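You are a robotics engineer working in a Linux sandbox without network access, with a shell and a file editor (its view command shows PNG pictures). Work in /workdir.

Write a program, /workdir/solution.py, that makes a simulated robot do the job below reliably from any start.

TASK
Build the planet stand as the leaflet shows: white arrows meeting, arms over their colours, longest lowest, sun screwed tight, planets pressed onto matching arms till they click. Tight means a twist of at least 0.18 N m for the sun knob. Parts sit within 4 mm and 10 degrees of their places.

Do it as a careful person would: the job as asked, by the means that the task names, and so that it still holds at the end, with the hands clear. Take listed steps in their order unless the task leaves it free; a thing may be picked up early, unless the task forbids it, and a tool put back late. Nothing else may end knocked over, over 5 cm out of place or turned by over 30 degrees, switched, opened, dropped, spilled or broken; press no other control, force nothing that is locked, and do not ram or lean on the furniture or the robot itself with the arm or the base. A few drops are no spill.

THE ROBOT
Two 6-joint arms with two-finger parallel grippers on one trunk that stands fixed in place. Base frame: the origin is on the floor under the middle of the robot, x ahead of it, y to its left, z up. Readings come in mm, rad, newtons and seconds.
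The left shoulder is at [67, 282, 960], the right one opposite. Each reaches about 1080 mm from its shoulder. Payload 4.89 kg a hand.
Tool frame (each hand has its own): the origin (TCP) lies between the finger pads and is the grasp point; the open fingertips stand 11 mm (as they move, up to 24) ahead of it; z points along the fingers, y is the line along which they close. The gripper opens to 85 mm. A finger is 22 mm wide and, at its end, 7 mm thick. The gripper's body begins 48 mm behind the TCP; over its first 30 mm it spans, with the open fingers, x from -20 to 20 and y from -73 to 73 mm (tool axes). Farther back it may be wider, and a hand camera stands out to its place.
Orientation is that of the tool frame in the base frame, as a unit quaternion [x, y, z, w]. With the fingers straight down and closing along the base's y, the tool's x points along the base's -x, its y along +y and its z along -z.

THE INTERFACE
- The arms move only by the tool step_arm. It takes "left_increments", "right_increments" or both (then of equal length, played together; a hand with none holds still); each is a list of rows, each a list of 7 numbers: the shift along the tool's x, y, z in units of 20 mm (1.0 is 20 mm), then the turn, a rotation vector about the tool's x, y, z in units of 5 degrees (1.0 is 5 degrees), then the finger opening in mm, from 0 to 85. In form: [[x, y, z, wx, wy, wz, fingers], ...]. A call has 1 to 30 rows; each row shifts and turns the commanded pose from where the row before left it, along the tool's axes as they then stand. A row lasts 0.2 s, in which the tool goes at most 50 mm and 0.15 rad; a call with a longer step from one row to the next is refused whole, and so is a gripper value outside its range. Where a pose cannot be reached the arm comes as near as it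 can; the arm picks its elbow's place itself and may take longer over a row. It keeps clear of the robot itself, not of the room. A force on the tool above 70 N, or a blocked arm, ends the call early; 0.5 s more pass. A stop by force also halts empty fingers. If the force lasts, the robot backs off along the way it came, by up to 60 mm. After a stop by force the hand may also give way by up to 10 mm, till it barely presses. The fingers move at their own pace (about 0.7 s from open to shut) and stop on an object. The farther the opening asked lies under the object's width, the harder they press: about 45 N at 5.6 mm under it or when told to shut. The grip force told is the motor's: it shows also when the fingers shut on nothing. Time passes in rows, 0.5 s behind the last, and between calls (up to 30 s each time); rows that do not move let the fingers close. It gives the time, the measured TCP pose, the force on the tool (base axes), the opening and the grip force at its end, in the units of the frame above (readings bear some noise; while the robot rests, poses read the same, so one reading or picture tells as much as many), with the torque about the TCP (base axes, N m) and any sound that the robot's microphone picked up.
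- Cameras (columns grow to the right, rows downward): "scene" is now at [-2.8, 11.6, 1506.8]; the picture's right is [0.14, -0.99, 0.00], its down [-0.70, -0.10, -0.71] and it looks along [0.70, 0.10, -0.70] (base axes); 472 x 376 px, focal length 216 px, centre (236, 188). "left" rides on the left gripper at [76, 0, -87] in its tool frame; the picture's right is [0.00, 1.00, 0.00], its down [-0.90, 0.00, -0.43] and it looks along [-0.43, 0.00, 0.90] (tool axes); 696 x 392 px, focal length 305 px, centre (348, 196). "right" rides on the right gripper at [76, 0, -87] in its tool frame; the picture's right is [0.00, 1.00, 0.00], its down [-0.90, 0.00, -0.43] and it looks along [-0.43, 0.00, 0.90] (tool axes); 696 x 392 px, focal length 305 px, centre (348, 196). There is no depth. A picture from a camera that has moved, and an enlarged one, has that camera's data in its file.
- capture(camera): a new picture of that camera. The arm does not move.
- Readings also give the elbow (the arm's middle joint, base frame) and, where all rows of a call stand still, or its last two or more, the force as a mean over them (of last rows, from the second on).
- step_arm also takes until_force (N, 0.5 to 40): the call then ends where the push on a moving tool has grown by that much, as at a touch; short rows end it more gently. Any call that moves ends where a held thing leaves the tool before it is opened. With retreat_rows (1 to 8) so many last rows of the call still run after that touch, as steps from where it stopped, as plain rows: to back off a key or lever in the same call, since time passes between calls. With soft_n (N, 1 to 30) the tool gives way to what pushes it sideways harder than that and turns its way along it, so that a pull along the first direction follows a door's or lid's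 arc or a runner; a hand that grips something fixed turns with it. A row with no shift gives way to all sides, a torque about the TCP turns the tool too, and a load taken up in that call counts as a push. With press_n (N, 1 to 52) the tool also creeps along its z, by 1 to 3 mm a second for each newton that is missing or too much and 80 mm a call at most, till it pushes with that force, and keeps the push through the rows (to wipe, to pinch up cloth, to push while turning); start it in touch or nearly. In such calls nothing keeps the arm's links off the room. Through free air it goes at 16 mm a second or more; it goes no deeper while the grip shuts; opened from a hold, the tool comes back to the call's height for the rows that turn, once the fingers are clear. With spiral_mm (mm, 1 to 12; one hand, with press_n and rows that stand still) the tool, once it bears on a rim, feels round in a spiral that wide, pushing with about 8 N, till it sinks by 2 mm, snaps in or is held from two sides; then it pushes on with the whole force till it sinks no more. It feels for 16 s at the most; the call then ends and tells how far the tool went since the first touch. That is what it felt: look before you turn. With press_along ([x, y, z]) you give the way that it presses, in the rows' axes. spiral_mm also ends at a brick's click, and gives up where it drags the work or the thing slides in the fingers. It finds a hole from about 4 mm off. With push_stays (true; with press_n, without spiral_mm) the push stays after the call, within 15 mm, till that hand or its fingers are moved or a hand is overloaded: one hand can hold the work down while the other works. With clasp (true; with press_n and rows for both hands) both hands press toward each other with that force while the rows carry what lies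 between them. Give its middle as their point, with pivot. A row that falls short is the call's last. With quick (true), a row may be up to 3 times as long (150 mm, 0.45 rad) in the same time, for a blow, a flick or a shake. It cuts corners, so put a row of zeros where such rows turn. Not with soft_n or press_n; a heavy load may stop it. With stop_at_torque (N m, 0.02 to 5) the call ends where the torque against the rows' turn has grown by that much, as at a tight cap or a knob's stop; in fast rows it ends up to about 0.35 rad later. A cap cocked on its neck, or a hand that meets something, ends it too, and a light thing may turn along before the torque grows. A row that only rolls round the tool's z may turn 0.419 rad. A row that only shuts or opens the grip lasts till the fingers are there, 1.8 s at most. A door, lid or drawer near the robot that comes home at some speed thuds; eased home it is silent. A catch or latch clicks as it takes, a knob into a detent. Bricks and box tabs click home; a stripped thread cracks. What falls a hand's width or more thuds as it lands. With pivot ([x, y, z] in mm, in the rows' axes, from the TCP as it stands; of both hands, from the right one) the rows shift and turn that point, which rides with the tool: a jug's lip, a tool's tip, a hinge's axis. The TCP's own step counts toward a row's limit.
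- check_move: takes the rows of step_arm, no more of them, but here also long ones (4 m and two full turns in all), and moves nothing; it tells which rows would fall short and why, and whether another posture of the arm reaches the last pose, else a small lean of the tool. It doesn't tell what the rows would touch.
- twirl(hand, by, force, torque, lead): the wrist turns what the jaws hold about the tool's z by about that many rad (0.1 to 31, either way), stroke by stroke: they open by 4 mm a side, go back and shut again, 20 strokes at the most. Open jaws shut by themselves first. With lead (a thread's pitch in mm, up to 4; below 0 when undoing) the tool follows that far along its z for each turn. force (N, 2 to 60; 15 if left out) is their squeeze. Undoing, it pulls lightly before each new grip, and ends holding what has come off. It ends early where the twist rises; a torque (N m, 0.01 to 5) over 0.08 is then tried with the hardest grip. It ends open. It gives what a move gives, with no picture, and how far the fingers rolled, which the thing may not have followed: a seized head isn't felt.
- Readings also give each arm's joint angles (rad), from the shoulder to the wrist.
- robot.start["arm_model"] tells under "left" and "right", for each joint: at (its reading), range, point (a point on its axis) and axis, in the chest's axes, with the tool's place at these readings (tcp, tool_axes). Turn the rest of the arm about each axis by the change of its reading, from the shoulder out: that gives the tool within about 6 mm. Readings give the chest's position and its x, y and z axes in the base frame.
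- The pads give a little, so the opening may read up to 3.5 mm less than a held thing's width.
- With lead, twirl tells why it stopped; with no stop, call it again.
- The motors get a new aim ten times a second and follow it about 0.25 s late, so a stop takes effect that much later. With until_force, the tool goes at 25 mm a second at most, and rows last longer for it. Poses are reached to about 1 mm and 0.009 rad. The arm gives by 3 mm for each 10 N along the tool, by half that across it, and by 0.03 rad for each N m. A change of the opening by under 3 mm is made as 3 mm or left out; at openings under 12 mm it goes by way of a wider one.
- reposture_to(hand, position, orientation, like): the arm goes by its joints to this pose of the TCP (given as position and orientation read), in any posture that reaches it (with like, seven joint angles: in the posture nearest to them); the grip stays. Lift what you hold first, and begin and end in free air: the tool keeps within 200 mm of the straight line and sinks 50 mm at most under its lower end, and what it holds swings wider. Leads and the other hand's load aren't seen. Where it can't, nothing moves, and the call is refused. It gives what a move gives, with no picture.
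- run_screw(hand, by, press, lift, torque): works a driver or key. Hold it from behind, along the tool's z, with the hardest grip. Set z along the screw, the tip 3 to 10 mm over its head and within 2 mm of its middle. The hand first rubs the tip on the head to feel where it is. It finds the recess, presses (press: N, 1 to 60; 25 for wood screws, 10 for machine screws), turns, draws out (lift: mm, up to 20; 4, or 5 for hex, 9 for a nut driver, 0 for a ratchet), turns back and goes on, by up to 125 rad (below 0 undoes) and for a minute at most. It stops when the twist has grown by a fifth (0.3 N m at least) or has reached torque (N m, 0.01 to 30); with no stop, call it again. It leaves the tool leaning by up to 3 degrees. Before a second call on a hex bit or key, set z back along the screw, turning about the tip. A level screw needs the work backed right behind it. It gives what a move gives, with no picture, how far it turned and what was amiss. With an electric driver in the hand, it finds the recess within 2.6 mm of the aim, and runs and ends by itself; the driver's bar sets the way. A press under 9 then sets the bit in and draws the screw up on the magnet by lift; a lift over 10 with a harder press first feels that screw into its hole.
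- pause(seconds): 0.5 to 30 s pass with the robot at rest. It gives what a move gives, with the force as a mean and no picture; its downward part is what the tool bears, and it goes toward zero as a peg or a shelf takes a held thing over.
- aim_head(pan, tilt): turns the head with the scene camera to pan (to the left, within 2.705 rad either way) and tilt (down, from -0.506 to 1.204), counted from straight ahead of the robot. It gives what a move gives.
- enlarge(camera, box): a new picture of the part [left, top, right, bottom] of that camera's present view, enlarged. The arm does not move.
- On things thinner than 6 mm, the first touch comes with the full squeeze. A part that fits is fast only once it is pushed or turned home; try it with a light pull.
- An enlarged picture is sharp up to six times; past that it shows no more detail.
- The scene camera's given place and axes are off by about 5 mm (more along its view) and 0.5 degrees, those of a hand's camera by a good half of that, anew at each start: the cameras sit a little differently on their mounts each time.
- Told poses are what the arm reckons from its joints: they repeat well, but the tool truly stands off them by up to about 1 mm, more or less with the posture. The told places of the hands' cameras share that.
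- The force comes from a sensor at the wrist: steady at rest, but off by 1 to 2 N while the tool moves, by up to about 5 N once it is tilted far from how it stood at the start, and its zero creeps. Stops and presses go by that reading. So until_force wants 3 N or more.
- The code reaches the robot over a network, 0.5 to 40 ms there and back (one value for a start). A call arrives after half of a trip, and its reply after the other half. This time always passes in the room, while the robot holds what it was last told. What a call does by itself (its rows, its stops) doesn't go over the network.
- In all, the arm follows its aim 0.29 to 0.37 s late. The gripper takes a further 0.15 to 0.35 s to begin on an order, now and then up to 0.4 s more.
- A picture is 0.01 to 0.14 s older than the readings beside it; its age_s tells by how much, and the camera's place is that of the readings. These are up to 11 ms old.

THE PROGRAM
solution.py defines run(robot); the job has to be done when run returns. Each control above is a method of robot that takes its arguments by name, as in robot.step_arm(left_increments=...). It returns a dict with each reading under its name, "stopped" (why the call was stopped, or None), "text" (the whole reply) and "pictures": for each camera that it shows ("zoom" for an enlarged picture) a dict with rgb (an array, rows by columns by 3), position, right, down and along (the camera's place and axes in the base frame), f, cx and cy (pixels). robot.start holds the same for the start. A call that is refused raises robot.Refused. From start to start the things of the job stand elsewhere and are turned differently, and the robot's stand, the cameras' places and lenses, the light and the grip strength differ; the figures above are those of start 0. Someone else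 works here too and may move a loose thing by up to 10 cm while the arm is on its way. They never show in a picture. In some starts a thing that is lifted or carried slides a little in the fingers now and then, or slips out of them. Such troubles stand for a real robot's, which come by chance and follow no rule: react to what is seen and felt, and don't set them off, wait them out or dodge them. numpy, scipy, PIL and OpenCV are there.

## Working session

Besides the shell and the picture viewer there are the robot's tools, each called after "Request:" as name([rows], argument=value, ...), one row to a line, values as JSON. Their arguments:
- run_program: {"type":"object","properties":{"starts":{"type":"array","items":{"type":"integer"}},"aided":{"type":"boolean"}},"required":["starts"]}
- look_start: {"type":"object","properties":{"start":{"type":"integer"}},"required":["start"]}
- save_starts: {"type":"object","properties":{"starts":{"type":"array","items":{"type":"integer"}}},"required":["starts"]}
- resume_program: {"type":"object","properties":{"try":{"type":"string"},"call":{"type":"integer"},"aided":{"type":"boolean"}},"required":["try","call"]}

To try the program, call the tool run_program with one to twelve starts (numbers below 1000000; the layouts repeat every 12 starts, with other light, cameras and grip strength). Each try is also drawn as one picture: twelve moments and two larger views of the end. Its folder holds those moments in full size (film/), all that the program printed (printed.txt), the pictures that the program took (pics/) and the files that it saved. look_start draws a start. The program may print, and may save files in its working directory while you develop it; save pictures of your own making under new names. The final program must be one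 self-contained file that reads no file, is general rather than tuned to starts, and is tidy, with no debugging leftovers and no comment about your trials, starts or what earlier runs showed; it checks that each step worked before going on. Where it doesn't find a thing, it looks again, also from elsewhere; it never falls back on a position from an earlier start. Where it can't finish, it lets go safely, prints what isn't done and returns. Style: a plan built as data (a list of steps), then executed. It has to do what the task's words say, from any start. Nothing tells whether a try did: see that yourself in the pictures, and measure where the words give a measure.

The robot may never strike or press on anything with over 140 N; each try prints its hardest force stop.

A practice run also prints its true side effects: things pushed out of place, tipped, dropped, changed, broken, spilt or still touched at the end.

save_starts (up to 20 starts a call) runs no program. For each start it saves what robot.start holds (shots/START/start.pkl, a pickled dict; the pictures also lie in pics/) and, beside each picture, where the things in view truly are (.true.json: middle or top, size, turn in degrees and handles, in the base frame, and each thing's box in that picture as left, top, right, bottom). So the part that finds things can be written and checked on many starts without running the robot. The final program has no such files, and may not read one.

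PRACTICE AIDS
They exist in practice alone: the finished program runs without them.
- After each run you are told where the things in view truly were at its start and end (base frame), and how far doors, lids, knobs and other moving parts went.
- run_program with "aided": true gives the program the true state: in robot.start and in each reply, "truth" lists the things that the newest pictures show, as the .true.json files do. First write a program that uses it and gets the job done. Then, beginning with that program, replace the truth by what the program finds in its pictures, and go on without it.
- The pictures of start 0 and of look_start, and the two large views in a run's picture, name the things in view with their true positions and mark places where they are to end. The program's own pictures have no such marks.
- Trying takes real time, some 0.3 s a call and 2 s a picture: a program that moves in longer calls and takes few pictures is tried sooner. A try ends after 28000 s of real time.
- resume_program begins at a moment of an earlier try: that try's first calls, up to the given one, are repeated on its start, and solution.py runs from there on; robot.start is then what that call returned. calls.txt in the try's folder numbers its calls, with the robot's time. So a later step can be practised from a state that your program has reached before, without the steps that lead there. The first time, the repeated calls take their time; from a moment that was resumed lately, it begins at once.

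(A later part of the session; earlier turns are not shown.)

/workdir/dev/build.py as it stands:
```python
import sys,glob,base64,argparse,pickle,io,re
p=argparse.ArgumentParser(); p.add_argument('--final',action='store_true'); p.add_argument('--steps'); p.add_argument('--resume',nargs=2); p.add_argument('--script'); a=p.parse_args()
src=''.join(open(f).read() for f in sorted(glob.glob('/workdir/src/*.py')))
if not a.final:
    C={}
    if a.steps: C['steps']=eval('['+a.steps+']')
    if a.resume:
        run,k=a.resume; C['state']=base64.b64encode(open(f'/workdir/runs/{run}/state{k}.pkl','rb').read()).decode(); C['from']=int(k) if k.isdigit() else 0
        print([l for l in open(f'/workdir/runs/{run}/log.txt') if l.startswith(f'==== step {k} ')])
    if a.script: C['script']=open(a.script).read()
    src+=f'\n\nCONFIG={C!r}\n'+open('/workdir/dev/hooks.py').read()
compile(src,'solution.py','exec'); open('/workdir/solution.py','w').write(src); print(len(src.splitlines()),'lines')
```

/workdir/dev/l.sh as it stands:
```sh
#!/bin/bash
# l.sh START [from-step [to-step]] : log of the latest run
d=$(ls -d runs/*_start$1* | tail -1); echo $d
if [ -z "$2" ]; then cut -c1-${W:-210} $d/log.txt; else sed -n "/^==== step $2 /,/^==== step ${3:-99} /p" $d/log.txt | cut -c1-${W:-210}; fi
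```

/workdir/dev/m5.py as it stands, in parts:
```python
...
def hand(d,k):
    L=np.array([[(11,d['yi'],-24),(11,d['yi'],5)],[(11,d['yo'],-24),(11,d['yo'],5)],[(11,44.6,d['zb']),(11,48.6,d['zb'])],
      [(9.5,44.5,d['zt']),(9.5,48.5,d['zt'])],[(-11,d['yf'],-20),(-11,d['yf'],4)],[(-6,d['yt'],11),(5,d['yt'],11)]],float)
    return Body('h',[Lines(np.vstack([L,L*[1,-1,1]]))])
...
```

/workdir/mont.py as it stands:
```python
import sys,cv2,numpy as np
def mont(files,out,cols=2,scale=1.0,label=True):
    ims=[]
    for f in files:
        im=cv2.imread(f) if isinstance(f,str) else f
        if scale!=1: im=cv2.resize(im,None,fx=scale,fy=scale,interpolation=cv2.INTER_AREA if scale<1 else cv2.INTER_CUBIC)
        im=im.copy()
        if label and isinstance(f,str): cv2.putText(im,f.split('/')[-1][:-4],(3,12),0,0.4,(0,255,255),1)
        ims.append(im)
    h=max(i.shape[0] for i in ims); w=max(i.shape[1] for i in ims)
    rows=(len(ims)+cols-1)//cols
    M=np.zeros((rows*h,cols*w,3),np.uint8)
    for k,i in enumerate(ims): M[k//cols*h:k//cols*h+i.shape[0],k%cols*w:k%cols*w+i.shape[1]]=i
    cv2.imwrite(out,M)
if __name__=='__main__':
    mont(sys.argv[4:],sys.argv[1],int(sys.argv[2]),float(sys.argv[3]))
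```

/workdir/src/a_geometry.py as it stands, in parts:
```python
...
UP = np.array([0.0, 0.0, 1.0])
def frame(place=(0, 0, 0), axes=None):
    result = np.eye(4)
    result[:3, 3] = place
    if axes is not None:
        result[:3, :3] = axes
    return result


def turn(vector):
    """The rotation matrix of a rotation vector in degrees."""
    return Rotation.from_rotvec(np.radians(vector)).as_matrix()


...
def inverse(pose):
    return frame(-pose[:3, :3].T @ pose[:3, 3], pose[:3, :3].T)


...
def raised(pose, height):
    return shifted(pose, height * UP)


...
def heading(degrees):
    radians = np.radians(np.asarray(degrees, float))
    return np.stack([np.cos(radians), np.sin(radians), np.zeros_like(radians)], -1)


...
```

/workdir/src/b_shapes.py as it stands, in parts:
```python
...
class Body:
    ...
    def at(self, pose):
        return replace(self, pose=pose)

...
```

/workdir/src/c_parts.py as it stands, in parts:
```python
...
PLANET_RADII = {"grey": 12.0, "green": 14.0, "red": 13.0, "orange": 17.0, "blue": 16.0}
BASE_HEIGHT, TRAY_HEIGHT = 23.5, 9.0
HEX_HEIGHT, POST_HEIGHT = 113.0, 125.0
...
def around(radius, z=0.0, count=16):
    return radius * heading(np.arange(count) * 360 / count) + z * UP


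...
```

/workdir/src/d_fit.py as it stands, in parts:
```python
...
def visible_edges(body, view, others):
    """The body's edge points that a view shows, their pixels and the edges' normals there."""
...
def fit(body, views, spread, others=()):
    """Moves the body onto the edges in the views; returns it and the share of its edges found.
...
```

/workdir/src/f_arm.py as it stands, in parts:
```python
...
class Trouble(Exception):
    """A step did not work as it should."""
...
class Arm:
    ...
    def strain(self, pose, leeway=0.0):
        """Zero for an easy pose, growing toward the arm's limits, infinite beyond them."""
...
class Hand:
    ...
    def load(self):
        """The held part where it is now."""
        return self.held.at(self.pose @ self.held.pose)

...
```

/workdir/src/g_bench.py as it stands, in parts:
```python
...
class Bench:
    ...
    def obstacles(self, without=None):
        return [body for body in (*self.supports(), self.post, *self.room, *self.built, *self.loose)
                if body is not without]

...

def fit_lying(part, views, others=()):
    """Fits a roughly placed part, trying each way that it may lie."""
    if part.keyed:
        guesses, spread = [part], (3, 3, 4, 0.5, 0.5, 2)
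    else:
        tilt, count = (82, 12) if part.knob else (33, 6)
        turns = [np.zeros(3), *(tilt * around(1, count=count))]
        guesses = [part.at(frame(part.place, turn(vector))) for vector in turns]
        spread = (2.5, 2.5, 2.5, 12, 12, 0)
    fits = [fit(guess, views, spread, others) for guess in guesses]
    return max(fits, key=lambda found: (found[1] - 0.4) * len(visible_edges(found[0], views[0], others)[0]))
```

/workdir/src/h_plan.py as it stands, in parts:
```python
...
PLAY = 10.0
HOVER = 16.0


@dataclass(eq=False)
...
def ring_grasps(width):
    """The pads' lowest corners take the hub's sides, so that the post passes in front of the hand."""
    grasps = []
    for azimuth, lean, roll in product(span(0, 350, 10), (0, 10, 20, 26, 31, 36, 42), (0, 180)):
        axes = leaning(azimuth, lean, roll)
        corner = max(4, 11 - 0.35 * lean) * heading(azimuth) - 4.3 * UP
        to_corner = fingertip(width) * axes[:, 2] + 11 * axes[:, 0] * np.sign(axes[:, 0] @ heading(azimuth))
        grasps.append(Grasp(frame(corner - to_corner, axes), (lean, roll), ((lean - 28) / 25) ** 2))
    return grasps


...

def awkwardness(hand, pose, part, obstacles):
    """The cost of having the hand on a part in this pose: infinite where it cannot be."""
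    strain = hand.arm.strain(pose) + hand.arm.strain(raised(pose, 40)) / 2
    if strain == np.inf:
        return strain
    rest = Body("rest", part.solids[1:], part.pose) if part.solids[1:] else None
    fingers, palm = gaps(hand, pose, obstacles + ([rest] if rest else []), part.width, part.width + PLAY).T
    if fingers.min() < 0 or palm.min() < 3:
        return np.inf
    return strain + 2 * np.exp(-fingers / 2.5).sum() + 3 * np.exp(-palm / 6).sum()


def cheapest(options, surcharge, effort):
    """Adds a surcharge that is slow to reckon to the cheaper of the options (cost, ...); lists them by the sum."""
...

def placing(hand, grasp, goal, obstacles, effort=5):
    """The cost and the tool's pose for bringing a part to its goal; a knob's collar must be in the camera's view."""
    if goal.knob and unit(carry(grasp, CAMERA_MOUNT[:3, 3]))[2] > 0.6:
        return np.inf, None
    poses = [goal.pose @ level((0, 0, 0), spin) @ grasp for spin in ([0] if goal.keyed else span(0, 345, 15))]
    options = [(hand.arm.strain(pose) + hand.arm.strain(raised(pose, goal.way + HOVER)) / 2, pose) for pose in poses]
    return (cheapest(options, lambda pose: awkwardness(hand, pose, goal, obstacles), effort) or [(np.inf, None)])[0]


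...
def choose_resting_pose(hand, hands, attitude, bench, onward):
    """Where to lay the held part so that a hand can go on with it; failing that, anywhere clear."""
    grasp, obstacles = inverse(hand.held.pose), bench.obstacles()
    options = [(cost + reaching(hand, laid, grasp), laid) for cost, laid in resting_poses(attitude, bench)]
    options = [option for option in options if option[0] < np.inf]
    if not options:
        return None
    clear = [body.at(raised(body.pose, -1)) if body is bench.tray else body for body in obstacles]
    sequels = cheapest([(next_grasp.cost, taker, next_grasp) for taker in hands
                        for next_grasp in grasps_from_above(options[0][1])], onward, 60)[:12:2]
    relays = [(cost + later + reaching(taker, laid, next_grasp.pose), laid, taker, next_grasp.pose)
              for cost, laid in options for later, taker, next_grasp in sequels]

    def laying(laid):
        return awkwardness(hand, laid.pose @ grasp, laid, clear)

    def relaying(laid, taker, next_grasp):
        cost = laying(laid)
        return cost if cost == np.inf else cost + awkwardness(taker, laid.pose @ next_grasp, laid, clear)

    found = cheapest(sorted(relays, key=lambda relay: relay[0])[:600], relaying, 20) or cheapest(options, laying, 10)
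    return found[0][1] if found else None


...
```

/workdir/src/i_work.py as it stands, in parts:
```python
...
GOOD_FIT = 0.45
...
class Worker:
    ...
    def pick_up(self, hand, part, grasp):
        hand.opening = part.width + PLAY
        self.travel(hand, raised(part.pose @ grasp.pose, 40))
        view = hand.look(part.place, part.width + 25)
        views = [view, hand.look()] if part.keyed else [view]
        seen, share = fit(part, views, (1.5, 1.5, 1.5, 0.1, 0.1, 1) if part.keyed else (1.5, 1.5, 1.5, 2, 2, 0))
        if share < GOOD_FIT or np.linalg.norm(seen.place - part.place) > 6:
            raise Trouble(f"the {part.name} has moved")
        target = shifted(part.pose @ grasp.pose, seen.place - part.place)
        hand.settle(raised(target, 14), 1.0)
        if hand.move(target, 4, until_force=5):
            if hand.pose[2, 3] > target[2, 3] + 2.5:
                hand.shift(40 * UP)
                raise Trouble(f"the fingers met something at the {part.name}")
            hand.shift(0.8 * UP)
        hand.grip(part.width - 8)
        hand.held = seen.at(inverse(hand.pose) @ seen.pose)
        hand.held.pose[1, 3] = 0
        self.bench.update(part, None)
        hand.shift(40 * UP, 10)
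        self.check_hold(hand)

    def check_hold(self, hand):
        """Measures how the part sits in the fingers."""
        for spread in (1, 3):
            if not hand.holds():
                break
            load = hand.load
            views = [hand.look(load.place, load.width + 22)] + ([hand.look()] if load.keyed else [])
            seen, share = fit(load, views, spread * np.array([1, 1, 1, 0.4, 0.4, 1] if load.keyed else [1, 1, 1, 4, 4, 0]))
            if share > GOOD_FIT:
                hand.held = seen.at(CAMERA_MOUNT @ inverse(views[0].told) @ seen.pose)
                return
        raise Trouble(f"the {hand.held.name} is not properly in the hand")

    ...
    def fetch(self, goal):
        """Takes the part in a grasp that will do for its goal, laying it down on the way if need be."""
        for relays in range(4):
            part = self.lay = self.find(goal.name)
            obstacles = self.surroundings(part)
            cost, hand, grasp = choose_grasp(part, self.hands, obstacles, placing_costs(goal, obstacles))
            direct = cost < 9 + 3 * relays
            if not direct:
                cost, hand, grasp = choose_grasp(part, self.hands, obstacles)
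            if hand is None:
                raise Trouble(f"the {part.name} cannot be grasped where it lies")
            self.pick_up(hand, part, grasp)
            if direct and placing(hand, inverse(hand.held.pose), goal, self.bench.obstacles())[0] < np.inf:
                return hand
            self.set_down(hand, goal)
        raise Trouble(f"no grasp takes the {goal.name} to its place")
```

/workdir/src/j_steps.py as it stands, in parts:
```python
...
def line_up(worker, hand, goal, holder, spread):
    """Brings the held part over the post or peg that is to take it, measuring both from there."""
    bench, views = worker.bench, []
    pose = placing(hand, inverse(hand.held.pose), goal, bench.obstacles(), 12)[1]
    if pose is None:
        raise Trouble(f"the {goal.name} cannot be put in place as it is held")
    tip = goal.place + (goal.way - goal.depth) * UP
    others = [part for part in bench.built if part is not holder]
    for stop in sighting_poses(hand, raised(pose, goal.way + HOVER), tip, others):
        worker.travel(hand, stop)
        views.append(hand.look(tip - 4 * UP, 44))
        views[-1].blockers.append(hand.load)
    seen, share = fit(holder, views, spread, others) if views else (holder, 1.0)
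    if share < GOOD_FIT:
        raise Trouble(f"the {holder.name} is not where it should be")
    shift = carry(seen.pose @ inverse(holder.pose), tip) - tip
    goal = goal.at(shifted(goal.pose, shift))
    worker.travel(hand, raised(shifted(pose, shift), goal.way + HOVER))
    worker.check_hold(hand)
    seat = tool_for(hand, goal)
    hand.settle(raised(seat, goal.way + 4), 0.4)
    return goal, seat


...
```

```bash
cd /workdir; for s in 0 1; do dev/l.sh $s | grep "grasp \|====\|line_up .* q=\|##\|let_go n" | cut -c1-130; done; dev/l.sh 1 0 1 | head -24 | cut -c1-170;  python3 - <<'E'
import sys,glob; sys.path.insert(0,'.')
from mont import mont
import cv2
f=[sorted(glob.glob(f'runs/015_start{s}/fits/*line_up*.jpg'))[-1] for s in (0,1)]+sorted(glob.glob(f'runs/015_start1/fits/*dial.jpg'))[:4]
ims=[cv2.resize(cv2.imread(x),None,fx=.62,fy=.62,interpolation=cv2.INTER_AREA) for x in f]
mont(ims,'v/a.png',3)
E
```

```text
==== step 0 dial call 19 time 13.1
   grasp dial 4.81 left (36, 0) 0.9s
   fit12 line_up post q=0.93 at [860.7   84.44 773.02] d [0.99 0.35 0.  ] rot [-0.  0. -0.] tilt 0.0 yaw 89.9
## [42] seated off by [-0.39  0.12 -0.25] True
44 60s l shift<let_go n=8  854.7 90.4 951.9 F 0.1 -2.5 3.4 T 0.5 0.2 0.18 w 46.0  
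==== step 1 blue arm call 44 time 59.8
   grasp blue arm 5.17 right (36, 0) 0.9s
62 99s r shift<let_go n=2  683.3 -154.3 814.3 F -0.9 1.3 0.4 T -0.18 -0.07 0.0 w 38.0  
   grasp blue arm 5.09 right (36, 0) 1.3s
79 120s r shift<let_go n=3  684.6 -149.4 814.7 F -0.7 1.5 0.1 T -0.2 -0.08 -0.04 w 38.0  
   grasp blue arm 5.12 right (36, 0) 1.3s
96 141s r shift<let_go n=3  683.9 -148.7 814.4 F -0.3 1.5 0.5 T -0.19 -0.02 -0.05 w 38.0  
   grasp blue arm 5.07 right (36, 0) 1.3s
114 163s r shift<let_go n=3  683.9 -148.4 814.7 F -0.7 1.1 0.3 T -0.16 -0.05 -0.01 w 37.5  
## [114] blue arm: no grasp takes the blue arm to its place
   grasp blue arm 5.2 right (36, 0) 1.3s
   fit40 line_up post q=0.92 at [860.38  85.56 773.02] d [ 0.66  1.47 -0.  ] rot [-0.  0. -0.] tilt 0.0 yaw 89.9
## [139] seated off by [-0.28 -0.4   0.65] True
141 202s r shift<let_go n=7  859.1 75.3 949.4 F 2.1 -0.6 0.3 T 0.05 0.26 0.2 w 37.5  
==== step 2 spacer call 141 time 201.6
   grasp spacer 4.44 right (31, 180) 0.3s
   fit46 line_up post q=0.58 at [859.77  83.92 773.02] d [ 0.06 -0.17 -0.  ] rot [-0. -0. -0.] tilt 0.0 yaw 89.9
## [160] seated off by [-0.02  1.1  -0.34] True
162 240s r shift<let_go n=7  853.6 77.4 949.1 F 2.3 -0.1 -0.3 T 0.01 0.27 0.17 w 35.6  
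==== step 3 orange arm call 162 time 240.2
   grasp orange arm 6.61 right (36, 0) 0.8s
   fit53 line_up post q=0.81 at [860.98  85.66 773.02] d [ 1.27  1.56 -0.  ] rot [-0.  0.  0.] tilt 0.0 yaw 89.9
## [187] seated off by [-0.4  -0.36  0.54] False
189 275s r shift<let_go n=6  851.4 85.7 946.1 F 0.3 1.4 0.5 T -0.2 0.07 -0.04 w 37.5  
==== step 4 spacer call 189 time 274.6
   grasp spacer 4.36 right (31, 0) 0.3s
   fit59 line_up post q=0.40 at [859.53  84.26 773.02] d [-0.18  0.17 -0.  ] rot [-0. -0.  0.] tilt 0.0 yaw 89.9
## [204] spacer: the post is not where it should be
==== end 205 308.4
==== step 0 dial call 19 time 13.7
   grasp dial 4.66 left (36, 0) 0.8s
## [28] dial: the fingers met something at the dial
   grasp dial 5.67 left (36, 0) 0.6s
## [38] dial: the fingers met something at the dial
   grasp dial 5.65 left (36, 0) 0.6s
   fit18 line_up post q=0.85 at [859.81  35.18 772.75] d [-0.98  1.99 -0.  ] rot [-0. -0. -0.] tilt 0.0 yaw 90.5
## [60] seated off by [ 0.42 -0.44 -2.49] False
62 72s l shift<let_go n=8  854.3 41.0 950.2 F -0.8 -0.1 0.2 T -0.02 -0.2 0.0 w 46.4  
==== step 1 blue arm call 62 time 71.6
   grasp blue arm 5.44 right (31, 0) 0.5s
80 107s r shift<let_go n=2  686.1 -31.0 815.8 F -0.1 -0.4 -0.6 T 0.06 0.01 0.02 w 38.3  
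   grasp blue arm 4.67 right (36, 0) 1.2s
101 144s r shift<let_go n=2  686.0 -32.1 815.0 F 0.0 -0.1 -0.7 T 0.02 0.0 0.04 w 38.1  
   grasp blue arm 4.89 right (36, 0) 1.2s
121 181s r shift<let_go n=2  687.1 -30.6 814.9 F -0.1 -0.2 -0.9 T 0.06 0.01 0.05 w 38.1  
   grasp blue arm 4.85 right (36, 0) 1.2s
139 216s r shift<let_go n=3  687.9 -30.5 814.2 F -0.3 -0.3 -0.6 T 0.07 -0.02 0.02 w 38.3  
## [139] blue arm: no grasp takes the blue arm to its place
   grasp blue arm 4.68 right (36, 0) 1.3s
157 250s r shift<let_go n=2  686.2 -31.4 815.3 F 0.0 -0.3 -0.8 T 0.08 -0.01 0.06 w 38.1  
   grasp blue arm 4.83 right (36, 0) 1.3s
175 285s r shift<let_go n=3  686.6 -31.9 815.3 F -0.2 0.0 -1.1 T 0.07 -0.04 0.03 w 38.1  
   grasp blue arm 4.75 right (36, 0) 1.2s
195 321s r shift<let_go n=3  686.1 -31.3 814.8 F -0.3 -0.5 -0.8 T 0.07 -0.04 0.05 w 38.1  
   grasp blue arm 4.75 right (36, 0) 1.2s
213 356s r shift<let_go n=3  686.1 -31.6 815.3 F 0.0 -0.2 -0.5 T 0.03 0.01 0.06 w 38.1  
## [213] blue arm: no grasp takes the blue arm to its place
   grasp blue arm 4.83 right (36, 0) 1.2s
232 392s r shift<let_go n=3  686.3 -31.3 815.3 F -0.4 -0.3 -1.3 T 0.11 -0.08 0.03 w 38.1  
   grasp blue arm 4.91 right (36, 0) 1.2s
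   fit60 line_up post q=0.91 at [859.69  35.87 772.75] d [-1.1   2.68 -0.  ] rot [-0. -0. -0.] tilt 0.0 yaw 90.5
## [256] seated off by [ 0.23 -0.92  1.82] True
258 436s r shift<let_go n=7  858.2 27.7 949.6 F -0.1 -0.4 -0.6 T 0.07 0.02 0.05 w 38.1  
==== step 2 spacer call 258 time 436.2
   grasp spacer 4.41 right (31, 180) 0.2s
   fit66 line_up post q=0.66 at [859.32  35.41 772.75] d [-1.47  2.22 -0.  ] rot [-0. -0. -0.] tilt 0.0 yaw 90.5
## [281] seated off by [ 0.98 -0.19  0.64] True
283 474s r shift<let_go n=7  853.1 37.5 948.3 F 0.4 0.7 -1.4 T -0.1 -0.03 -0.03 w 34.8  
==== step 3 orange arm call 283 time 474.4
   grasp orange arm 4.38 right (36, 0) 1.7s
   fit72 line_up post q=0.42 at [861.46  35.65 772.75] d [ 0.67  2.46 -0.  ] rot [-0.  0. -0.] tilt 0.0 yaw 90.5
## [301] orange arm: the post is not where it should be
==== end 302 506.1
runs/015_start1
==== step 0 dial call 19 time 13.7
20 21s l travel<go_and_look<locate n=9  878.1 280.1 848.5 F 0.5 0.3 0.1 T -0.04 0.07 0.02 w 85.3  
   fit8 look_round tray q=0.86 at [821.93  32.81 749.25] d [ 2.32  0.85 -0.  ] rot [ 0.   -0.   -0.47] tilt 0.0 yaw 90.2
   fit9 locate dial q=0.75 at [893.06 278.55 753.03] d [-0.29  0.34 -4.22] rot [0.01 0.53 3.98] tilt 0.5 yaw 115.0
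   grasp dial 4.66 left (36, 0) 0.8s
23 27s l travel<pick_up<fetch n=23  885.5 281.5 813.3 F -1.1 -0.7 0.7 T 0.05 -0.17 0.02 w 46.4  
   fit10 pick_up dial q=0.72 at [889.64 279.68 752.39] d [-3.42  1.13 -0.64] rot [ 0.01 -0.    0.49] tilt 0.5 yaw 115.5
26 29s l settle<pick_up n=2  882.1 283.6 787.6 F -0.8 -1.1 0.3 T 0.08 -0.2 0.05 w 46.4  
27 30s l pick_up<fetch n=4 {'until_force': 5} 882.7 282.6 776.2 F -0.8 -0.5 0.8 T 0.03 -0.21 0.01 w 46.4 stopped in row 4 (left hand): FORCE 
28 32s l shift<pick_up n=2  882.4 283.7 815.8 F -0.7 -0.3 -0.2 T -0.03 -0.19 -0.03 w 46.4  
## [28] dial: the fingers met something at the dial
29 34s l travel<go_and_look<locate n=6  900.9 273.8 845.0 F 0.0 0.3 -0.7 T -0.04 0.0 0.0 w 46.4  
30 35s l rest<grip<go_and_look<locate n=1  900.9 273.7 845.0 F 0.4 0.4 -0.4 T -0.05 0.05 0.0 w 85.3  
   fit11 look_round tray q=0.89 at [820.07  36.82 749.25] d [-1.86  4.01 -0.  ] rot [ 0.    0.   -0.18] tilt 0.0 yaw 90.1
   fit12 locate dial q=0.76 at [886.54 282.35 750.46] d [-4.85  2.13 -6.79] rot [0.23 0.02 4.01] tilt 0.2 yaw 115.0
   grasp dial 5.67 left (36, 0) 0.6s
33 37s l travel<pick_up<fetch n=6  878.6 285.7 811.6 F -0.3 -0.9 0.5 T 0.07 -0.11 0.02 w 46.4  
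   fit13 pick_up dial q=0.63 at [889.4  279.93 749.97] d [ 2.86 -2.42 -0.49] rot [0.   0.   0.13] tilt 0.2 yaw 115.1
36 39s l settle<pick_up n=2  882.0 283.9 784.6 F -0.8 -0.8 0.7 T 0.07 -0.15 0.03 w 46.4  
37 40s l pick_up<fetch n=4 {'until_force': 5} 882.0 283.5 776.3 F -1.3 -1.2 0.9 T 0.08 -0.27 0.08 w 46.4 stopped in row 4 (left hand): FORCE 
38 41s l shift<pick_up n=3  881.8 283.2 815.9 F -0.7 -0.8 0.1 T 0.05 -0.19 0.01 w 46.4  
## [38] dial: the fingers met something at the dial
39 43s l travel<go_and_look<locate n=6  894.9 277.0 842.3 F -0.2 0.3 -0.4 T -0.06 -0.05 -0.01 w 46.4  
```

View /workdir/v/a.png

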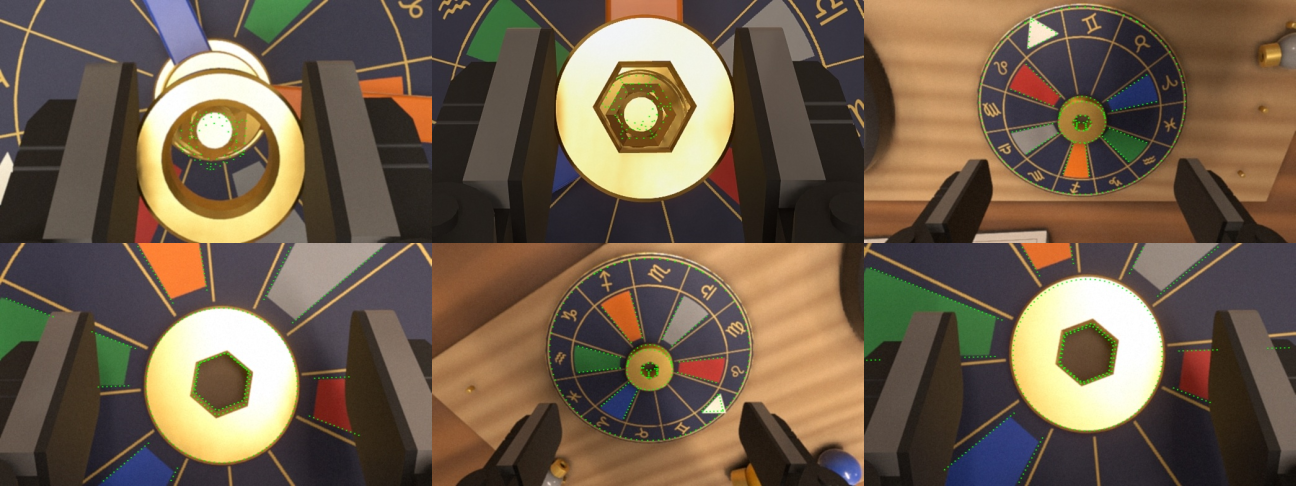

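```bash
cd /workdir; cat > dev/sub.py <<'E'
def sub(p,*pairs):
    p='/workdir/'+p; s=open(p).read()
    for a,b in pairs:
        assert a in s,(p,a); s=s.replace(a,b)
    open(p,'w').write(s)
def between(p,a,b,new):
    p='/workdir/'+p; s=open(p).read(); i=s.index(a); j=s.index(b,i) if b else len(s)
    open(p,'w').write(s[:i]+new+s[j:])
E
cat > /tmp/e.py <<'E'
import sys; sys.path.insert(0,'/workdir/dev')
from sub import *
sub('src/c_parts.py',("BASE_HEIGHT, TRAY_HEIGHT = 23.5, 9.0","BASE_HEIGHT, TRAY_HEIGHT = 24.0, 9.0"))
between('src/g_bench.py','def fit_lying','\n\n\n','''def fit_lying(part, views, others=()):
    """Fits a roughly placed part, trying each way that it may lie; lying flat has the benefit of the doubt."""
    flat = [] if part.knob else [(*fit(part, views, (3, 3, 0.15, 0.1, 0.1, 2 * part.keyed), others), 0.3)]
    if part.keyed:
        guesses, spread = [part], (3, 3, 4, 4, 4, 2)
    else:
        tilt, count = (82, 12) if part.knob else (33, 6)
        guesses = [part.at(frame(part.place, turn(vector))) for vector in (0 * UP, *(tilt * around(1, count=count)))]
        spread = (2.5, 2.5, 2.5, 12, 12, 0)
    fits = flat + [(*fit(guess, views, spread, others), 0.4) for guess in guesses]
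    return max(fits, key=lambda found: (found[1] - found[2]) * len(visible_edges(found[0], views[0], others)[0]))[:2]''')
sub('src/h_plan.py',("corner = max(4, 11 - 0.35 * lean) * heading(azimuth) - 4.3 * UP","corner = max(3, 11 - 0.35 * lean) * heading(azimuth) - 4 * UP"),
("def awkwardness(hand, pose, part, obstacles):","def awkwardness(hand, pose, part, obstacles, slack=0.0):"),
("if fingers.min() < 0 or palm.min() < 3:","if fingers.min() < -slack or palm.min() < 3 - slack:"),
("strain = hand.arm.strain(pose) + hand.arm.strain(raised(pose, 40)) / 2","strain = hand.arm.strain(pose, slack) + hand.arm.strain(raised(pose, 40), slack) / 2"),
("def placing(hand, grasp, goal, obstacles, effort=5):","def placing(hand, grasp, goal, obstacles, effort=5, slack=0.0):"),
('''    options = [(hand.arm.strain(pose) + hand.arm.strain(raised(pose, goal.way + HOVER)) / 2, pose) for pose in poses]
    return (cheapest(options, lambda pose: awkwardness(hand, pose, goal, obstacles), effort) or [(np.inf, None)])[0]
''','''    options = [(hand.arm.strain(raised(pose, goal.way + HOVER), slack), pose) for pose in poses]
    found = cheapest(options, lambda pose: awkwardness(hand, pose, goal, obstacles, slack), effort)
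    return found[0] if found else (np.inf, None)


def placing_pose(hand, goal, obstacles):
    """The tool's pose for placing the part as it is held, or None."""
    return placing(hand, inverse(hand.held.pose), goal, obstacles, 12, SLACK)[1]
'''),("HOVER = 16.0\n","HOVER = 16.0\nSLACK = 2.5\n"),
("return awkwardness(hand, laid.pose @ grasp, laid, clear)","return awkwardness(hand, laid.pose @ grasp, laid, obstacles, SLACK)"),
("next_grasp, laid, clear)","next_grasp, laid, obstacles)"),
("    clear = [body.at(raised(body.pose, -1)) if body is bench.tray else body for body in obstacles]\n",""))
sub('src/i_work.py',("placing(hand, inverse(hand.held.pose), goal, self.bench.obstacles())[0] < np.inf","placing_pose(hand, goal, self.bench.obstacles()) is not None"),
("(1.5, 1.5, 1.5, 0.1, 0.1, 1) if part.keyed else (1.5, 1.5, 1.5, 2, 2, 0)","(1.5, 1.5, 1.5, 2, 2, 0) if part.knob else (1.5, 1.5, 0.15, 0.1, 0.1, part.keyed)"),
("[1, 1, 1, 0.4, 0.4, 1] if load.keyed else [1, 1, 1, 4, 4, 0]","[1, 1, 0.3, 0.4, 0.4, 1] if load.keyed else [1, 1, 1, 4, 4, 0]"))
sub('src/j_steps.py',("placing(hand, inverse(hand.held.pose), goal, bench.obstacles(), 12)[1]","placing_pose(hand, goal, bench.obstacles())"),("if share < GOOD_FIT:\n        raise Trouble(f\"the {holder","if share < 0.3:\n        raise Trouble(f\"the {holder"))
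E
python3 /tmp/e.py; python3 dev/build.py
```

```text
1598 lines
```

Request:
run_program(starts=[0,2,8])

```text
start 0: the program ran to its end; ended at 493 s after 340 calls; force stops 0; side effects: planet sun is still touched; picture: runs/016_start0/film.png
truly, at the start (base frame, mm): zodiac dial middle [861.0, 295.0, 755.0], turned -8.0 degrees; blue planet arm middle [768.0, -117.0, 764.0], turned 91.0 degrees; brass spacer middle [699.0, -225.0, 754.0], turned 130.0 degrees; orange planet arm middle [882.0, -161.0, 764.0], turned -94.0 degrees; brass spacer middle [993.0, -338.0, 745.0], turned 138.0 degrees; red planet arm middle [661.0, 45.0, 764.0], turned 169.0 degrees; brass spacer middle [926.0, -294.0, 754.0], turned 18.0 degrees; green planet arm middle [690.0, 205.0, 764.0], turned 96.0 degrees; brass spacer middle [698.0, -90.0, 754.0], turned 161.0 degrees; grey planet arm middle [938.0, -114.0, 764.0], turned -75.0 degrees; brass spacer middle [773.0, -249.0, 754.0], turned 114.0 degrees; blue planet middle [681.0, 424.0, 765.0], turned -90.0 degrees; orange planet middle [893.0, 531.0, 757.0], turned 67.0 degrees; green planet middle [862.0, 493.0, 762.0], turned 3.0 degrees; grey planet middle [893.0, 423.0, 760.0], turned -149.0 degrees; sun knob middle [686.0, 335.0, 768.0], turned 95.0 degrees
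truly, at the end (base frame, mm): zodiac dial middle [860.0, 85.0, 779.0], turned -90.0 degrees; blue planet arm middle [860.0, 142.0, 801.0], turned 90.0 degrees; brass spacer middle [860.0, 85.0, 882.0], turned -65.0 degrees; orange planet arm middle [902.0, 61.0, 821.0], turned -30.0 degrees; brass spacer middle [860.0, 85.0, 821.0], turned 167.0 degrees; red planet arm middle [825.0, 65.0, 841.0], turned -150.0 degrees; brass spacer middle [860.0, 85.0, 841.0], turned 63.0 degrees; green planet arm middle [888.0, 101.0, 861.0], turned 30.0 degrees; brass spacer middle [860.0, 84.0, 801.0], turned 27.0 degrees; grey planet arm middle [860.0, 60.0, 880.0], turned -90.0 degrees; blue planet middle [680.0, 424.0, 765.0], turned -90.0 degrees; orange planet middle [893.0, 531.0, 757.0], turned 67.0 degrees; red planet middle [789.0, 491.0, 761.0], turned -77.0 degrees; green planet middle [862.0, 493.0, 762.0], turned 3.0 degrees; grey planet middle [893.0, 423.0, 760.0], turned -149.0 degrees; sun knob middle [859.0, 85.0, 924.0], turned 167.0 degrees
[39 54s] seated off by [-0.68  0.48 -0.28] True
[48 73s] blue arm: the blue arm has moved
[51 76s] blue arm: the blue arm is not where it was seen
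[82 118s] seated off by [-0.5   0.1   1.85] True
[109 159s] seated off by [-0.46  0.12  0.76] True
[134 195s] seated off by [ 0.07 -0.26  1.22] True
[155 232s] seated off by [ 0.82  0.79 -0.13] True
[181 268s] seated off by [ 0.8   0.84 -0.45] True
[203 305s] seated off by [-0.33  0.44  0.14] True
[239 352s] seated off by [ 0.02  0.21 -0.09] False
[261 387s] seated off by [ 0.12 -0.31 -0.17] False
[291 425s] seated off by [0.16 0.23 0.18] True
[312 456s] seated off by [-0.29  0.05  0.4 ] True
[336 490s] press [-0.2 -0.1  1.2] [ 0.22 -0.17 12.56]
[339 493s] press [ 0.  -0.4  1.4] [ 0.12 -0.07 12.56]

start 2: the program ran to its end; ended at 101 s after 80 calls; force stops 0; side effects: planet dial is still touched; picture: runs/016_start2/film.png
truly, at the start (base frame, mm): zodiac dial middle [871.0, 211.0, 755.0], turned 171.0 degrees; blue planet arm middle [703.0, -44.0, 764.0], turned 64.0 degrees; brass spacer middle [722.0, -352.0, 754.0], turned -3.0 degrees; orange planet arm middle [882.0, -262.0, 764.0], turned -94.0 degrees; brass spacer middle [914.0, -401.0, 754.0], turned -135.0 degrees; red planet arm middle [793.0, -245.0, 764.0], turned 118.0 degrees; brass spacer middle [668.0, -371.0, 754.0], turned -173.0 degrees; green planet arm middle [672.0, -254.0, 764.0], turned -106.0 degrees; brass spacer middle [824.0, -443.0, 750.0], turned 108.0 degrees; grey planet arm middle [944.0, -230.0, 764.0], turned -92.0 degrees; brass spacer middle [834.0, -345.0, 754.0], turned 155.0 degrees; blue planet middle [731.0, 427.0, 754.0], turned 111.0 degrees; orange planet middle [874.0, 415.0, 757.0], turned 62.0 degrees; red planet middle [730.0, 328.0, 761.0], turned 14.0 degrees; green planet middle [669.0, 294.0, 763.0], turned 106.0 degrees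; grey planet middle [703.0, 151.0, 760.0], turned 151.0 degrees
truly, at the end (base frame, mm): zodiac dial middle [407.0, 410.0, 1067.0], turned -98.0 degrees; blue planet arm middle [703.0, -44.0, 764.0], turned 64.0 degrees; brass spacer middle [722.0, -352.0, 754.0], turned -3.0 degrees; orange planet arm middle [882.0, -262.0, 764.0], turned -94.0 degrees; brass spacer middle [914.0, -401.0, 754.0], turned -135.0 degrees; red planet arm middle [793.0, -245.0, 764.0], turned 118.0 degrees; brass spacer middle [668.0, -371.0, 754.0], turned -173.0 degrees; green planet arm middle [672.0, -254.0, 764.0], turned -106.0 degrees; brass spacer middle [824.0, -443.0, 750.0], turned 109.0 degrees; grey planet arm middle [944.0, -230.0, 764.0], turned -92.0 degrees; brass spacer middle [834.0, -345.0, 754.0], turned 155.0 degrees; blue planet middle [731.0, 427.0, 754.0], turned 111.0 degrees; orange planet middle [877.0, 416.0, 757.0], turned 24.0 degrees; green planet middle [669.0, 294.0, 763.0], turned 106.0 degrees; grey planet middle [703.0, 151.0, 760.0], turned 151.0 degrees; sun knob middle [940.0, 400.0, 766.0], turned 114.0 degrees
[78 94s] dial: the dial does not go down the post

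start 8: the program ran to its end; ended at 334 s after 225 calls; force stops 0; side effects: planet arm red is still touched; picture: runs/016_start8/film.png
truly, at the start (base frame, mm): zodiac dial middle [959.0, 362.0, 755.0], turned 81.0 degrees; blue planet arm middle [944.0, -315.0, 761.0], turned -113.0 degrees; brass spacer middle [988.0, -99.0, 754.0], turned 169.0 degrees; orange planet arm middle [932.0, -112.0, 764.0], turned -94.0 degrees; brass spacer middle [910.0, -203.0, 754.0], turned -115.0 degrees; red planet arm middle [806.0, -161.0, 764.0], turned -99.0 degrees; brass spacer middle [744.0, -199.0, 754.0], turned -106.0 degrees; green planet arm middle [727.0, -41.0, 764.0], turned -153.0 degrees; brass spacer middle [699.0, -207.0, 750.0], turned 163.0 degrees; grey planet arm middle [705.0, 133.0, 764.0], turned 156.0 degrees; brass spacer middle [801.0, -299.0, 745.0], turned -75.0 degrees; blue planet middle [842.0, 575.0, 754.0], turned 107.0 degrees; orange planet middle [827.0, 450.0, 766.0], turned 125.0 degrees; red planet middle [663.0, 332.0, 752.0], turned -20.0 degrees; green planet middle [752.0, 328.0, 763.0], turned -103.0 degrees; grey planet middle [955.0, 525.0, 760.0], turned 35.0 degrees
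truly, at the end (base frame, mm): zodiac dial middle [875.0, 122.0, 779.0], turned -78.0 degrees; blue planet arm middle [865.0, 179.0, 801.0], turned 100.0 degrees; brass spacer middle [875.0, 122.0, 822.0], turned -93.0 degrees; orange planet arm middle [922.0, 107.0, 818.0], turned -18.0 degrees; red planet arm middle [359.0, -410.0, 1062.0], turned 179.0 degrees; brass spacer middle [744.0, -199.0, 754.0], turned -106.0 degrees; green planet arm middle [727.0, -41.0, 764.0], turned -153.0 degrees; brass spacer middle [699.0, -207.0, 750.0], turned 163.0 degrees; grey planet arm middle [705.0, 133.0, 764.0], turned 156.0 degrees; brass spacer middle [875.0, 122.0, 801.0], turned -110.0 degrees; blue planet middle [842.0, 575.0, 754.0], turned 107.0 degrees; orange planet middle [827.0, 450.0, 766.0], turned 125.0 degrees; red planet middle [663.0, 332.0, 752.0], turned -20.0 degrees; green planet middle [752.0, 327.0, 763.0], turned -103.0 degrees; sun knob middle [805.0, 278.0, 768.0], turned -86.0 degrees
[44 55s] seated off by [0.   0.18 3.42] True
[86 125s] seated off by [0.38 0.81 0.82] True
[110 165s] seated off by [-0.08  0.98  0.46] True
[137 217s] seated off by [-0.74 -0.09  1.57] True
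[163 260s] seated off by [-0.45  1.09  0.62] True
[223 327s] red arm: the red arm does not go down the post
```

```bash
cd /workdir; W=150 dev/l.sh 8 | grep -v "settle<" | sed -n '8,34p';  W=150 dev/l.sh 8 5 | grep -v "settle<\|rest<feel" | sed -n '14,34p'; W=150 dev/l.sh 2 | grep -v "settle<"| grep "fit[0-9]* \(measure\|check\|line\)\|slide_on" | head -22
```

```text
   fit3 find_base base q=0.90 at [908.12 130.65 766.38] d [10.12  2.65 -7.62] rot [-0.    0.    1.18] tilt 0.0 yaw 88.2
   fit4 find_fixtures tray q=0.82 at [867.4  129.33 742.38] d [-0.74 -2.59  0.  ] rot [-0.   -0.    1.65] tilt 0.0 yaw 89.8
16 13s l travel<go_and_look<measure_base n=18  855.9 173.6 963.3 F -1.0 0.2 -0.2 T -0.08 -0.15 0.07 w 85.1  
   fit5 measure_base base q=0.79 at [910.43 132.44 771.29] d [2.31 1.79 4.91] rot [-0.   0.   0.9] tilt 0.0 yaw 89.1
   fit6 measure_base base q=0.77 at [909.64 133.44 772.56] d [-0.79  1.    1.27] rot [-0.    0.    0.76] tilt 0.0 yaw 89.8
   fit7 find_fixtures tray q=0.82 at [868.92 132.12 748.56] d [-0.72 -1.43  0.  ] rot [ 0. -0. -0.] tilt 0.0 yaw 89.8
   spotted 17 of 17 missing []
==== step 0 dial call 19 time 13.4
20 21s l travel<go_and_look<locate n=9  939.3 378.5 844.2 F -0.7 -0.2 0.5 T 0.01 -0.12 0.07 w 85.1  
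   fit8 look_round tray q=0.88 at [869.31 133.95 748.56] d [0.39 1.84 0.  ] rot [ 0.   -0.    0.04] tilt 0.0 yaw 89.9
   fit9 locate dial q=0.85 at [959.66 360.19 756.55] d [ 0.32 -3.59 -0.01] rot [-0.01 -0.    2.62] tilt 0.0 yaw -99.4
   grasp dial 6.25 left (36, 0) 0.1s
23 26s l travel<pick_up<fetch n=19  958.7 353.7 816.6 F 0.7 -1.0 0.4 T 0.11 0.11 -0.01 w 46.4  
   fit10 pick_up dial q=0.79 at [958.96 361.43 756.63] d [-0.7   1.24  0.08] rot [ 0.01 -0.01 -0.15] tilt 0.0 yaw -99.5
27 29s l pick_up<fetch n=4 {'until_force': 5} 957.8 354.8 777.6 F 0.8 -1.4 0.4 T 0.15 0.13 0.02 w 46.4  
28 30s l rest<grip<pick_up<fetch n=1  957.9 354.7 777.7 F 0.8 -1.5 0.3 T 0.09 0.2 0.05 w 35.7  
29 32s l shift<pick_up n=5  957.8 354.4 817.5 F 1.0 -1.4 -2.0 T 0.19 0.14 0.03 w 35.7  
   fit11 check_hold dial q=0.75 at [958.57 360.8  796.77] d [-0.44 -0.31  0.35] rot [ 0.19 -0.22  0.29] tilt 0.3 yaw -99.2
32 39s l travel<line_up<slide_on n=30  836.8 163.6 937.9 F -1.2 0.9 -1.9 T -0.15 -0.16 0.14 w 35.7  
33 41s l travel<line_up<slide_on n=6  909.3 139.3 942.8 F -1.3 0.7 -2.0 T -0.14 -0.21 0.21 w 35.7  
   fit12 line_up post q=0.89 at [910.07 133.05 772.56] d [ 0.43 -0.39  0.  ] rot [0. 0. 0.] tilt 0.0 yaw 89.8
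   fit13 check_hold dial q=0.74 at [908.96 132.88 921.75] d [-0.19 -0.15 -0.18] rot [ 0.19 -0.11 -0.24] tilt 0.4 yaw 89.6
40 45s l rest<feel<slide_on n=3  910.1 139.4 930.4 F -1.3 0.7 -1.9 T -0.13 -0.19 0.2 w 35.7  
41 48s l shift<slide_on n=27 {'until_force': 6} 910.2 139.6 894.1 F -1.5 2.1 -2.2 T -0.17 -0.23 0.22 w 35.7 stopped in row 10 (left hand): FORCE 
42 49s l rest<feel<slide_on n=3  910.2 139.6 894.1 F -1.7 1.7 -2.2 T -0.14 -0.22 0.22 w 35.7  
43 50s l shift<slide_on n=1  909.7 139.6 894.5 F 0.7 1.6 -2.7 T -0.15 -0.27 0.23 w 35.7  
44 55s l shift<slide_on n=20 {'until_force': 6} 910.2 139.5 804.7 F -1.4 1.7 -1.4 T -0.14 -0.28 0.23 w 35.7 stopped in row 20 (left hand): FORCE 
179 282s r travel<line_up<slide_on n=13  811.2 75.4 939.7 F -0.1 1.2 -2.0 T -0.07 -0.14 -0.1 w 27.7  
   fit47 line_up post q=0.43 at [907.92 132.32 772.56] d [-1.72 -1.12 -0.  ] rot [ 0. -0. -0.] tilt 0.0 yaw 89.8
181 283s r travel<line_up<slide_on n=4  899.3 126.6 939.7 F -0.6 0.6 -1.4 T -0.05 -0.16 -0.08 w 27.7  
   fit48 check_hold red arm q=0.86 at [908.22 131.15 917.37] d [ 0.59 -0.42 -1.39] rot [ 0.07 -0.07 -0.15] tilt 0.2 yaw -150.5
188 289s r shift<slide_on n=16 {'until_force': 6} 900.6 128.5 907.5 F 2.0 4.7 -3.3 T 0.0 -0.16 -0.08 w 27.7 stopped in row 7 (right hand): FORCE 
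190 292s r shift<slide_on n=1  900.5 128.4 907.9 F 3.9 4.3 -3.2 T 0.03 -0.23 -0.09 w 27.7  
191 293s r shift<slide_on n=12 {'until_force': 6} 900.5 128.6 904.0 F -0.3 4.0 -0.7 T -0.02 -0.27 -0.15 w 27.7 stopped in row 3 (right hand): FORCE 
193 295s r shift<slide_on n=1  900.4 128.6 904.1 F -0.3 3.8 -0.9 T -0.02 -0.27 -0.14 w 27.7  
194 296s r shift<slide_on n=12 {'until_force': 6} 900.4 128.7 904.0 F 0.2 1.3 0.2 T 0.03 -0.14 -0.05 w 27.7 stopped in row 3 (right hand): FORCE 
196 298s r shift<slide_on n=1  900.3 128.5 904.1 F 0.4 3.1 0.2 T 0.03 -0.1 -0.07 w 27.7  
197 299s r shift<slide_on n=12 {'until_force': 6} 900.4 128.6 903.9 F -0.8 1.7 0.8 T -0.04 -0.18 -0.13 w 27.7 stopped in row 3 (right hand): FORCE 
199 301s r shift<slide_on n=1  900.3 128.6 904.0 F -1.0 1.2 -0.6 T -0.02 -0.23 -0.12 w 27.7  
200 302s r shift<slide_on n=12 {'until_force': 6} 900.3 128.6 903.9 F -0.3 1.7 0.5 T -0.06 -0.16 -0.12 w 27.7 stopped in row 3 (right hand): FORCE 
202 305s r shift<slide_on n=1  900.3 128.6 904.0 F 0.2 1.1 -0.5 T -0.01 -0.15 -0.07 w 27.7  
203 306s r shift<slide_on n=12 {'until_force': 6} 900.3 128.6 903.9 F 0.4 0.9 0.0 T -0.01 -0.19 -0.1 w 27.7 stopped in row 3 (right hand): FORCE 
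205 308s r shift<slide_on n=1  900.4 128.8 904.1 F 0.4 0.9 0.1 T 0.0 -0.18 -0.07 w 27.7  
206 309s r shift<slide_on n=12 {'until_force': 6} 900.4 128.7 903.7 F 0.4 0.0 -0.1 T 0.05 -0.07 -0.02 w 27.7 stopped in row 3 (right hand): FORCE 
208 311s r shift<slide_on n=1  900.3 128.7 903.9 F 0.3 0.1 -0.7 T 0.01 -0.04 -0.03 w 27.7  
209 312s r shift<slide_on n=12 {'until_force': 6} 900.2 128.7 903.8 F 0.3 0.1 -0.6 T 0.05 -0.11 -0.03 w 27.7 stopped in row 3 (right hand): FORCE 
211 314s r shift<slide_on n=1  900.4 128.7 904.0 F 0.5 0.4 -0.5 T 0.03 -0.14 -0.04 w 27.7  
212 316s r shift<slide_on n=12 {'until_force': 6} 900.3 128.6 903.8 F 0.1 1.1 -0.8 T -0.02 -0.14 -0.1 w 27.7 stopped in row 3 (right hand): FORCE 
   fit5 measure_base base q=0.74 at [860.7  -15.54 770.41] d [-15.85   6.48 -12.96] rot [-0.   -0.   -0.15] tilt 0.0 yaw 157.6
   fit6 measure_base base q=0.63 at [860.41 -15.77 771.91] d [-0.29 -0.23  1.5 ] rot [-0.    0.   -0.08] tilt 0.0 yaw 157.6
   fit11 check_hold dial q=0.80 at [869.96 210.16 794.35] d [-0.4  -0.11  0.37] rot [ 0.28  0.17 -0.14] tilt 0.2 yaw -9.2
34 47s l travel<line_up<slide_on n=30  797.7 41.3 958.1 F -1.3 -0.5 -1.8 T 0.05 -0.16 0.1 w 35.9  
35 48s l travel<line_up<slide_on n=4  862.5 -9.6 942.9 F -1.3 -0.8 -2.2 T 0.07 -0.14 0.09 w 35.9  
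   fit12 line_up post q=0.66 at [859.11 -16.85 771.91] d [-1.3  -1.08  0.  ] rot [ 0. -0. -0.] tilt 0.0 yaw 157.6
   fit13 check_hold dial q=0.70 at [860.61 -16.78 921.31] d [-0.33 -0.14 -0.13] rot [-0.62 -0.04  0.16] tilt 0.5 yaw 157.6
42 53s l rest<feel<slide_on n=3  860.8 -10.5 930.4 F -1.2 -0.9 -1.3 T 0.15 -0.16 0.08 w 35.9  
43 55s l shift<slide_on n=27 {'until_force': 6} 861.0 -9.9 909.2 F -1.1 -0.8 0.3 T 0.03 -0.14 0.03 w 35.9 stopped in row 7 (left hand): FORCE 
44 56s l rest<feel<slide_on n=3  861.0 -9.9 909.2 F -1.2 -1.1 0.3 T 0.12 -0.14 0.03 w 35.9  
45 57s l shift<slide_on n=1  861.0 -9.9 909.5 F -1.0 -1.0 -1.3 T 0.14 -0.13 0.07 w 35.9  
46 58s l shift<slide_on n=23 {'until_force': 6} 861.0 -10.0 909.0 F -1.3 -1.9 -0.1 T 0.14 -0.17 0.03 w 35.9 stopped in row 3 (left hand): FORCE 
47 59s l rest<feel<slide_on n=3  861.0 -10.0 909.1 F -1.2 -1.5 -0.5 T 0.1 -0.17 0.05 w 35.9  
48 60s l shift<slide_on n=1  861.0 -10.0 909.1 F -1.1 -1.4 -0.3 T 0.11 -0.14 0.04 w 35.9  
49 62s l shift<slide_on n=23 {'until_force': 6} 861.0 -10.1 908.8 F -1.1 -1.3 0.6 T 0.05 -0.17 0.04 w 35.9 stopped in row 3 (left hand): FORCE 
50 63s l rest<feel<slide_on n=3  861.0 -10.1 908.9 F -1.3 -1.5 -0.2 T 0.1 -0.17 0.07 w 35.9  
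51 64s l shift<slide_on n=1  861.0 -10.1 908.9 F -1.1 -1.2 -2.4 T 0.16 -0.15 0.05 w 35.9  
52 65s l shift<slide_on n=23 {'until_force': 6} 861.0 -10.1 908.8 F -1.4 -0.8 0.5 T 0.05 -0.16 0.04 w 35.9 stopped in row 3 (left hand): FORCE 
53 66s l rest<feel<slide_on n=3  860.9 -10.1 908.8 F -1.0 -1.0 0.1 T 0.09 -0.18 0.06 w 35.9  
54 67s l shift<slide_on n=1  861.0 -10.2 908.9 F -0.6 -0.9 -2.3 T 0.13 -0.11 0.04 w 35.9  
55 68s l shift<slide_on n=23 {'until_force': 6} 860.9 -10.2 908.8 F -1.1 -0.5 0.7 T 0.08 -0.17 0.04 w 35.9 stopped in row 3 (left hand): FORCE 
56 70s l rest<feel<slide_on n=3  860.9 -10.2 908.8 F -0.9 -1.1 -0.1 T 0.12 -0.15 0.05 w 35.9  
```

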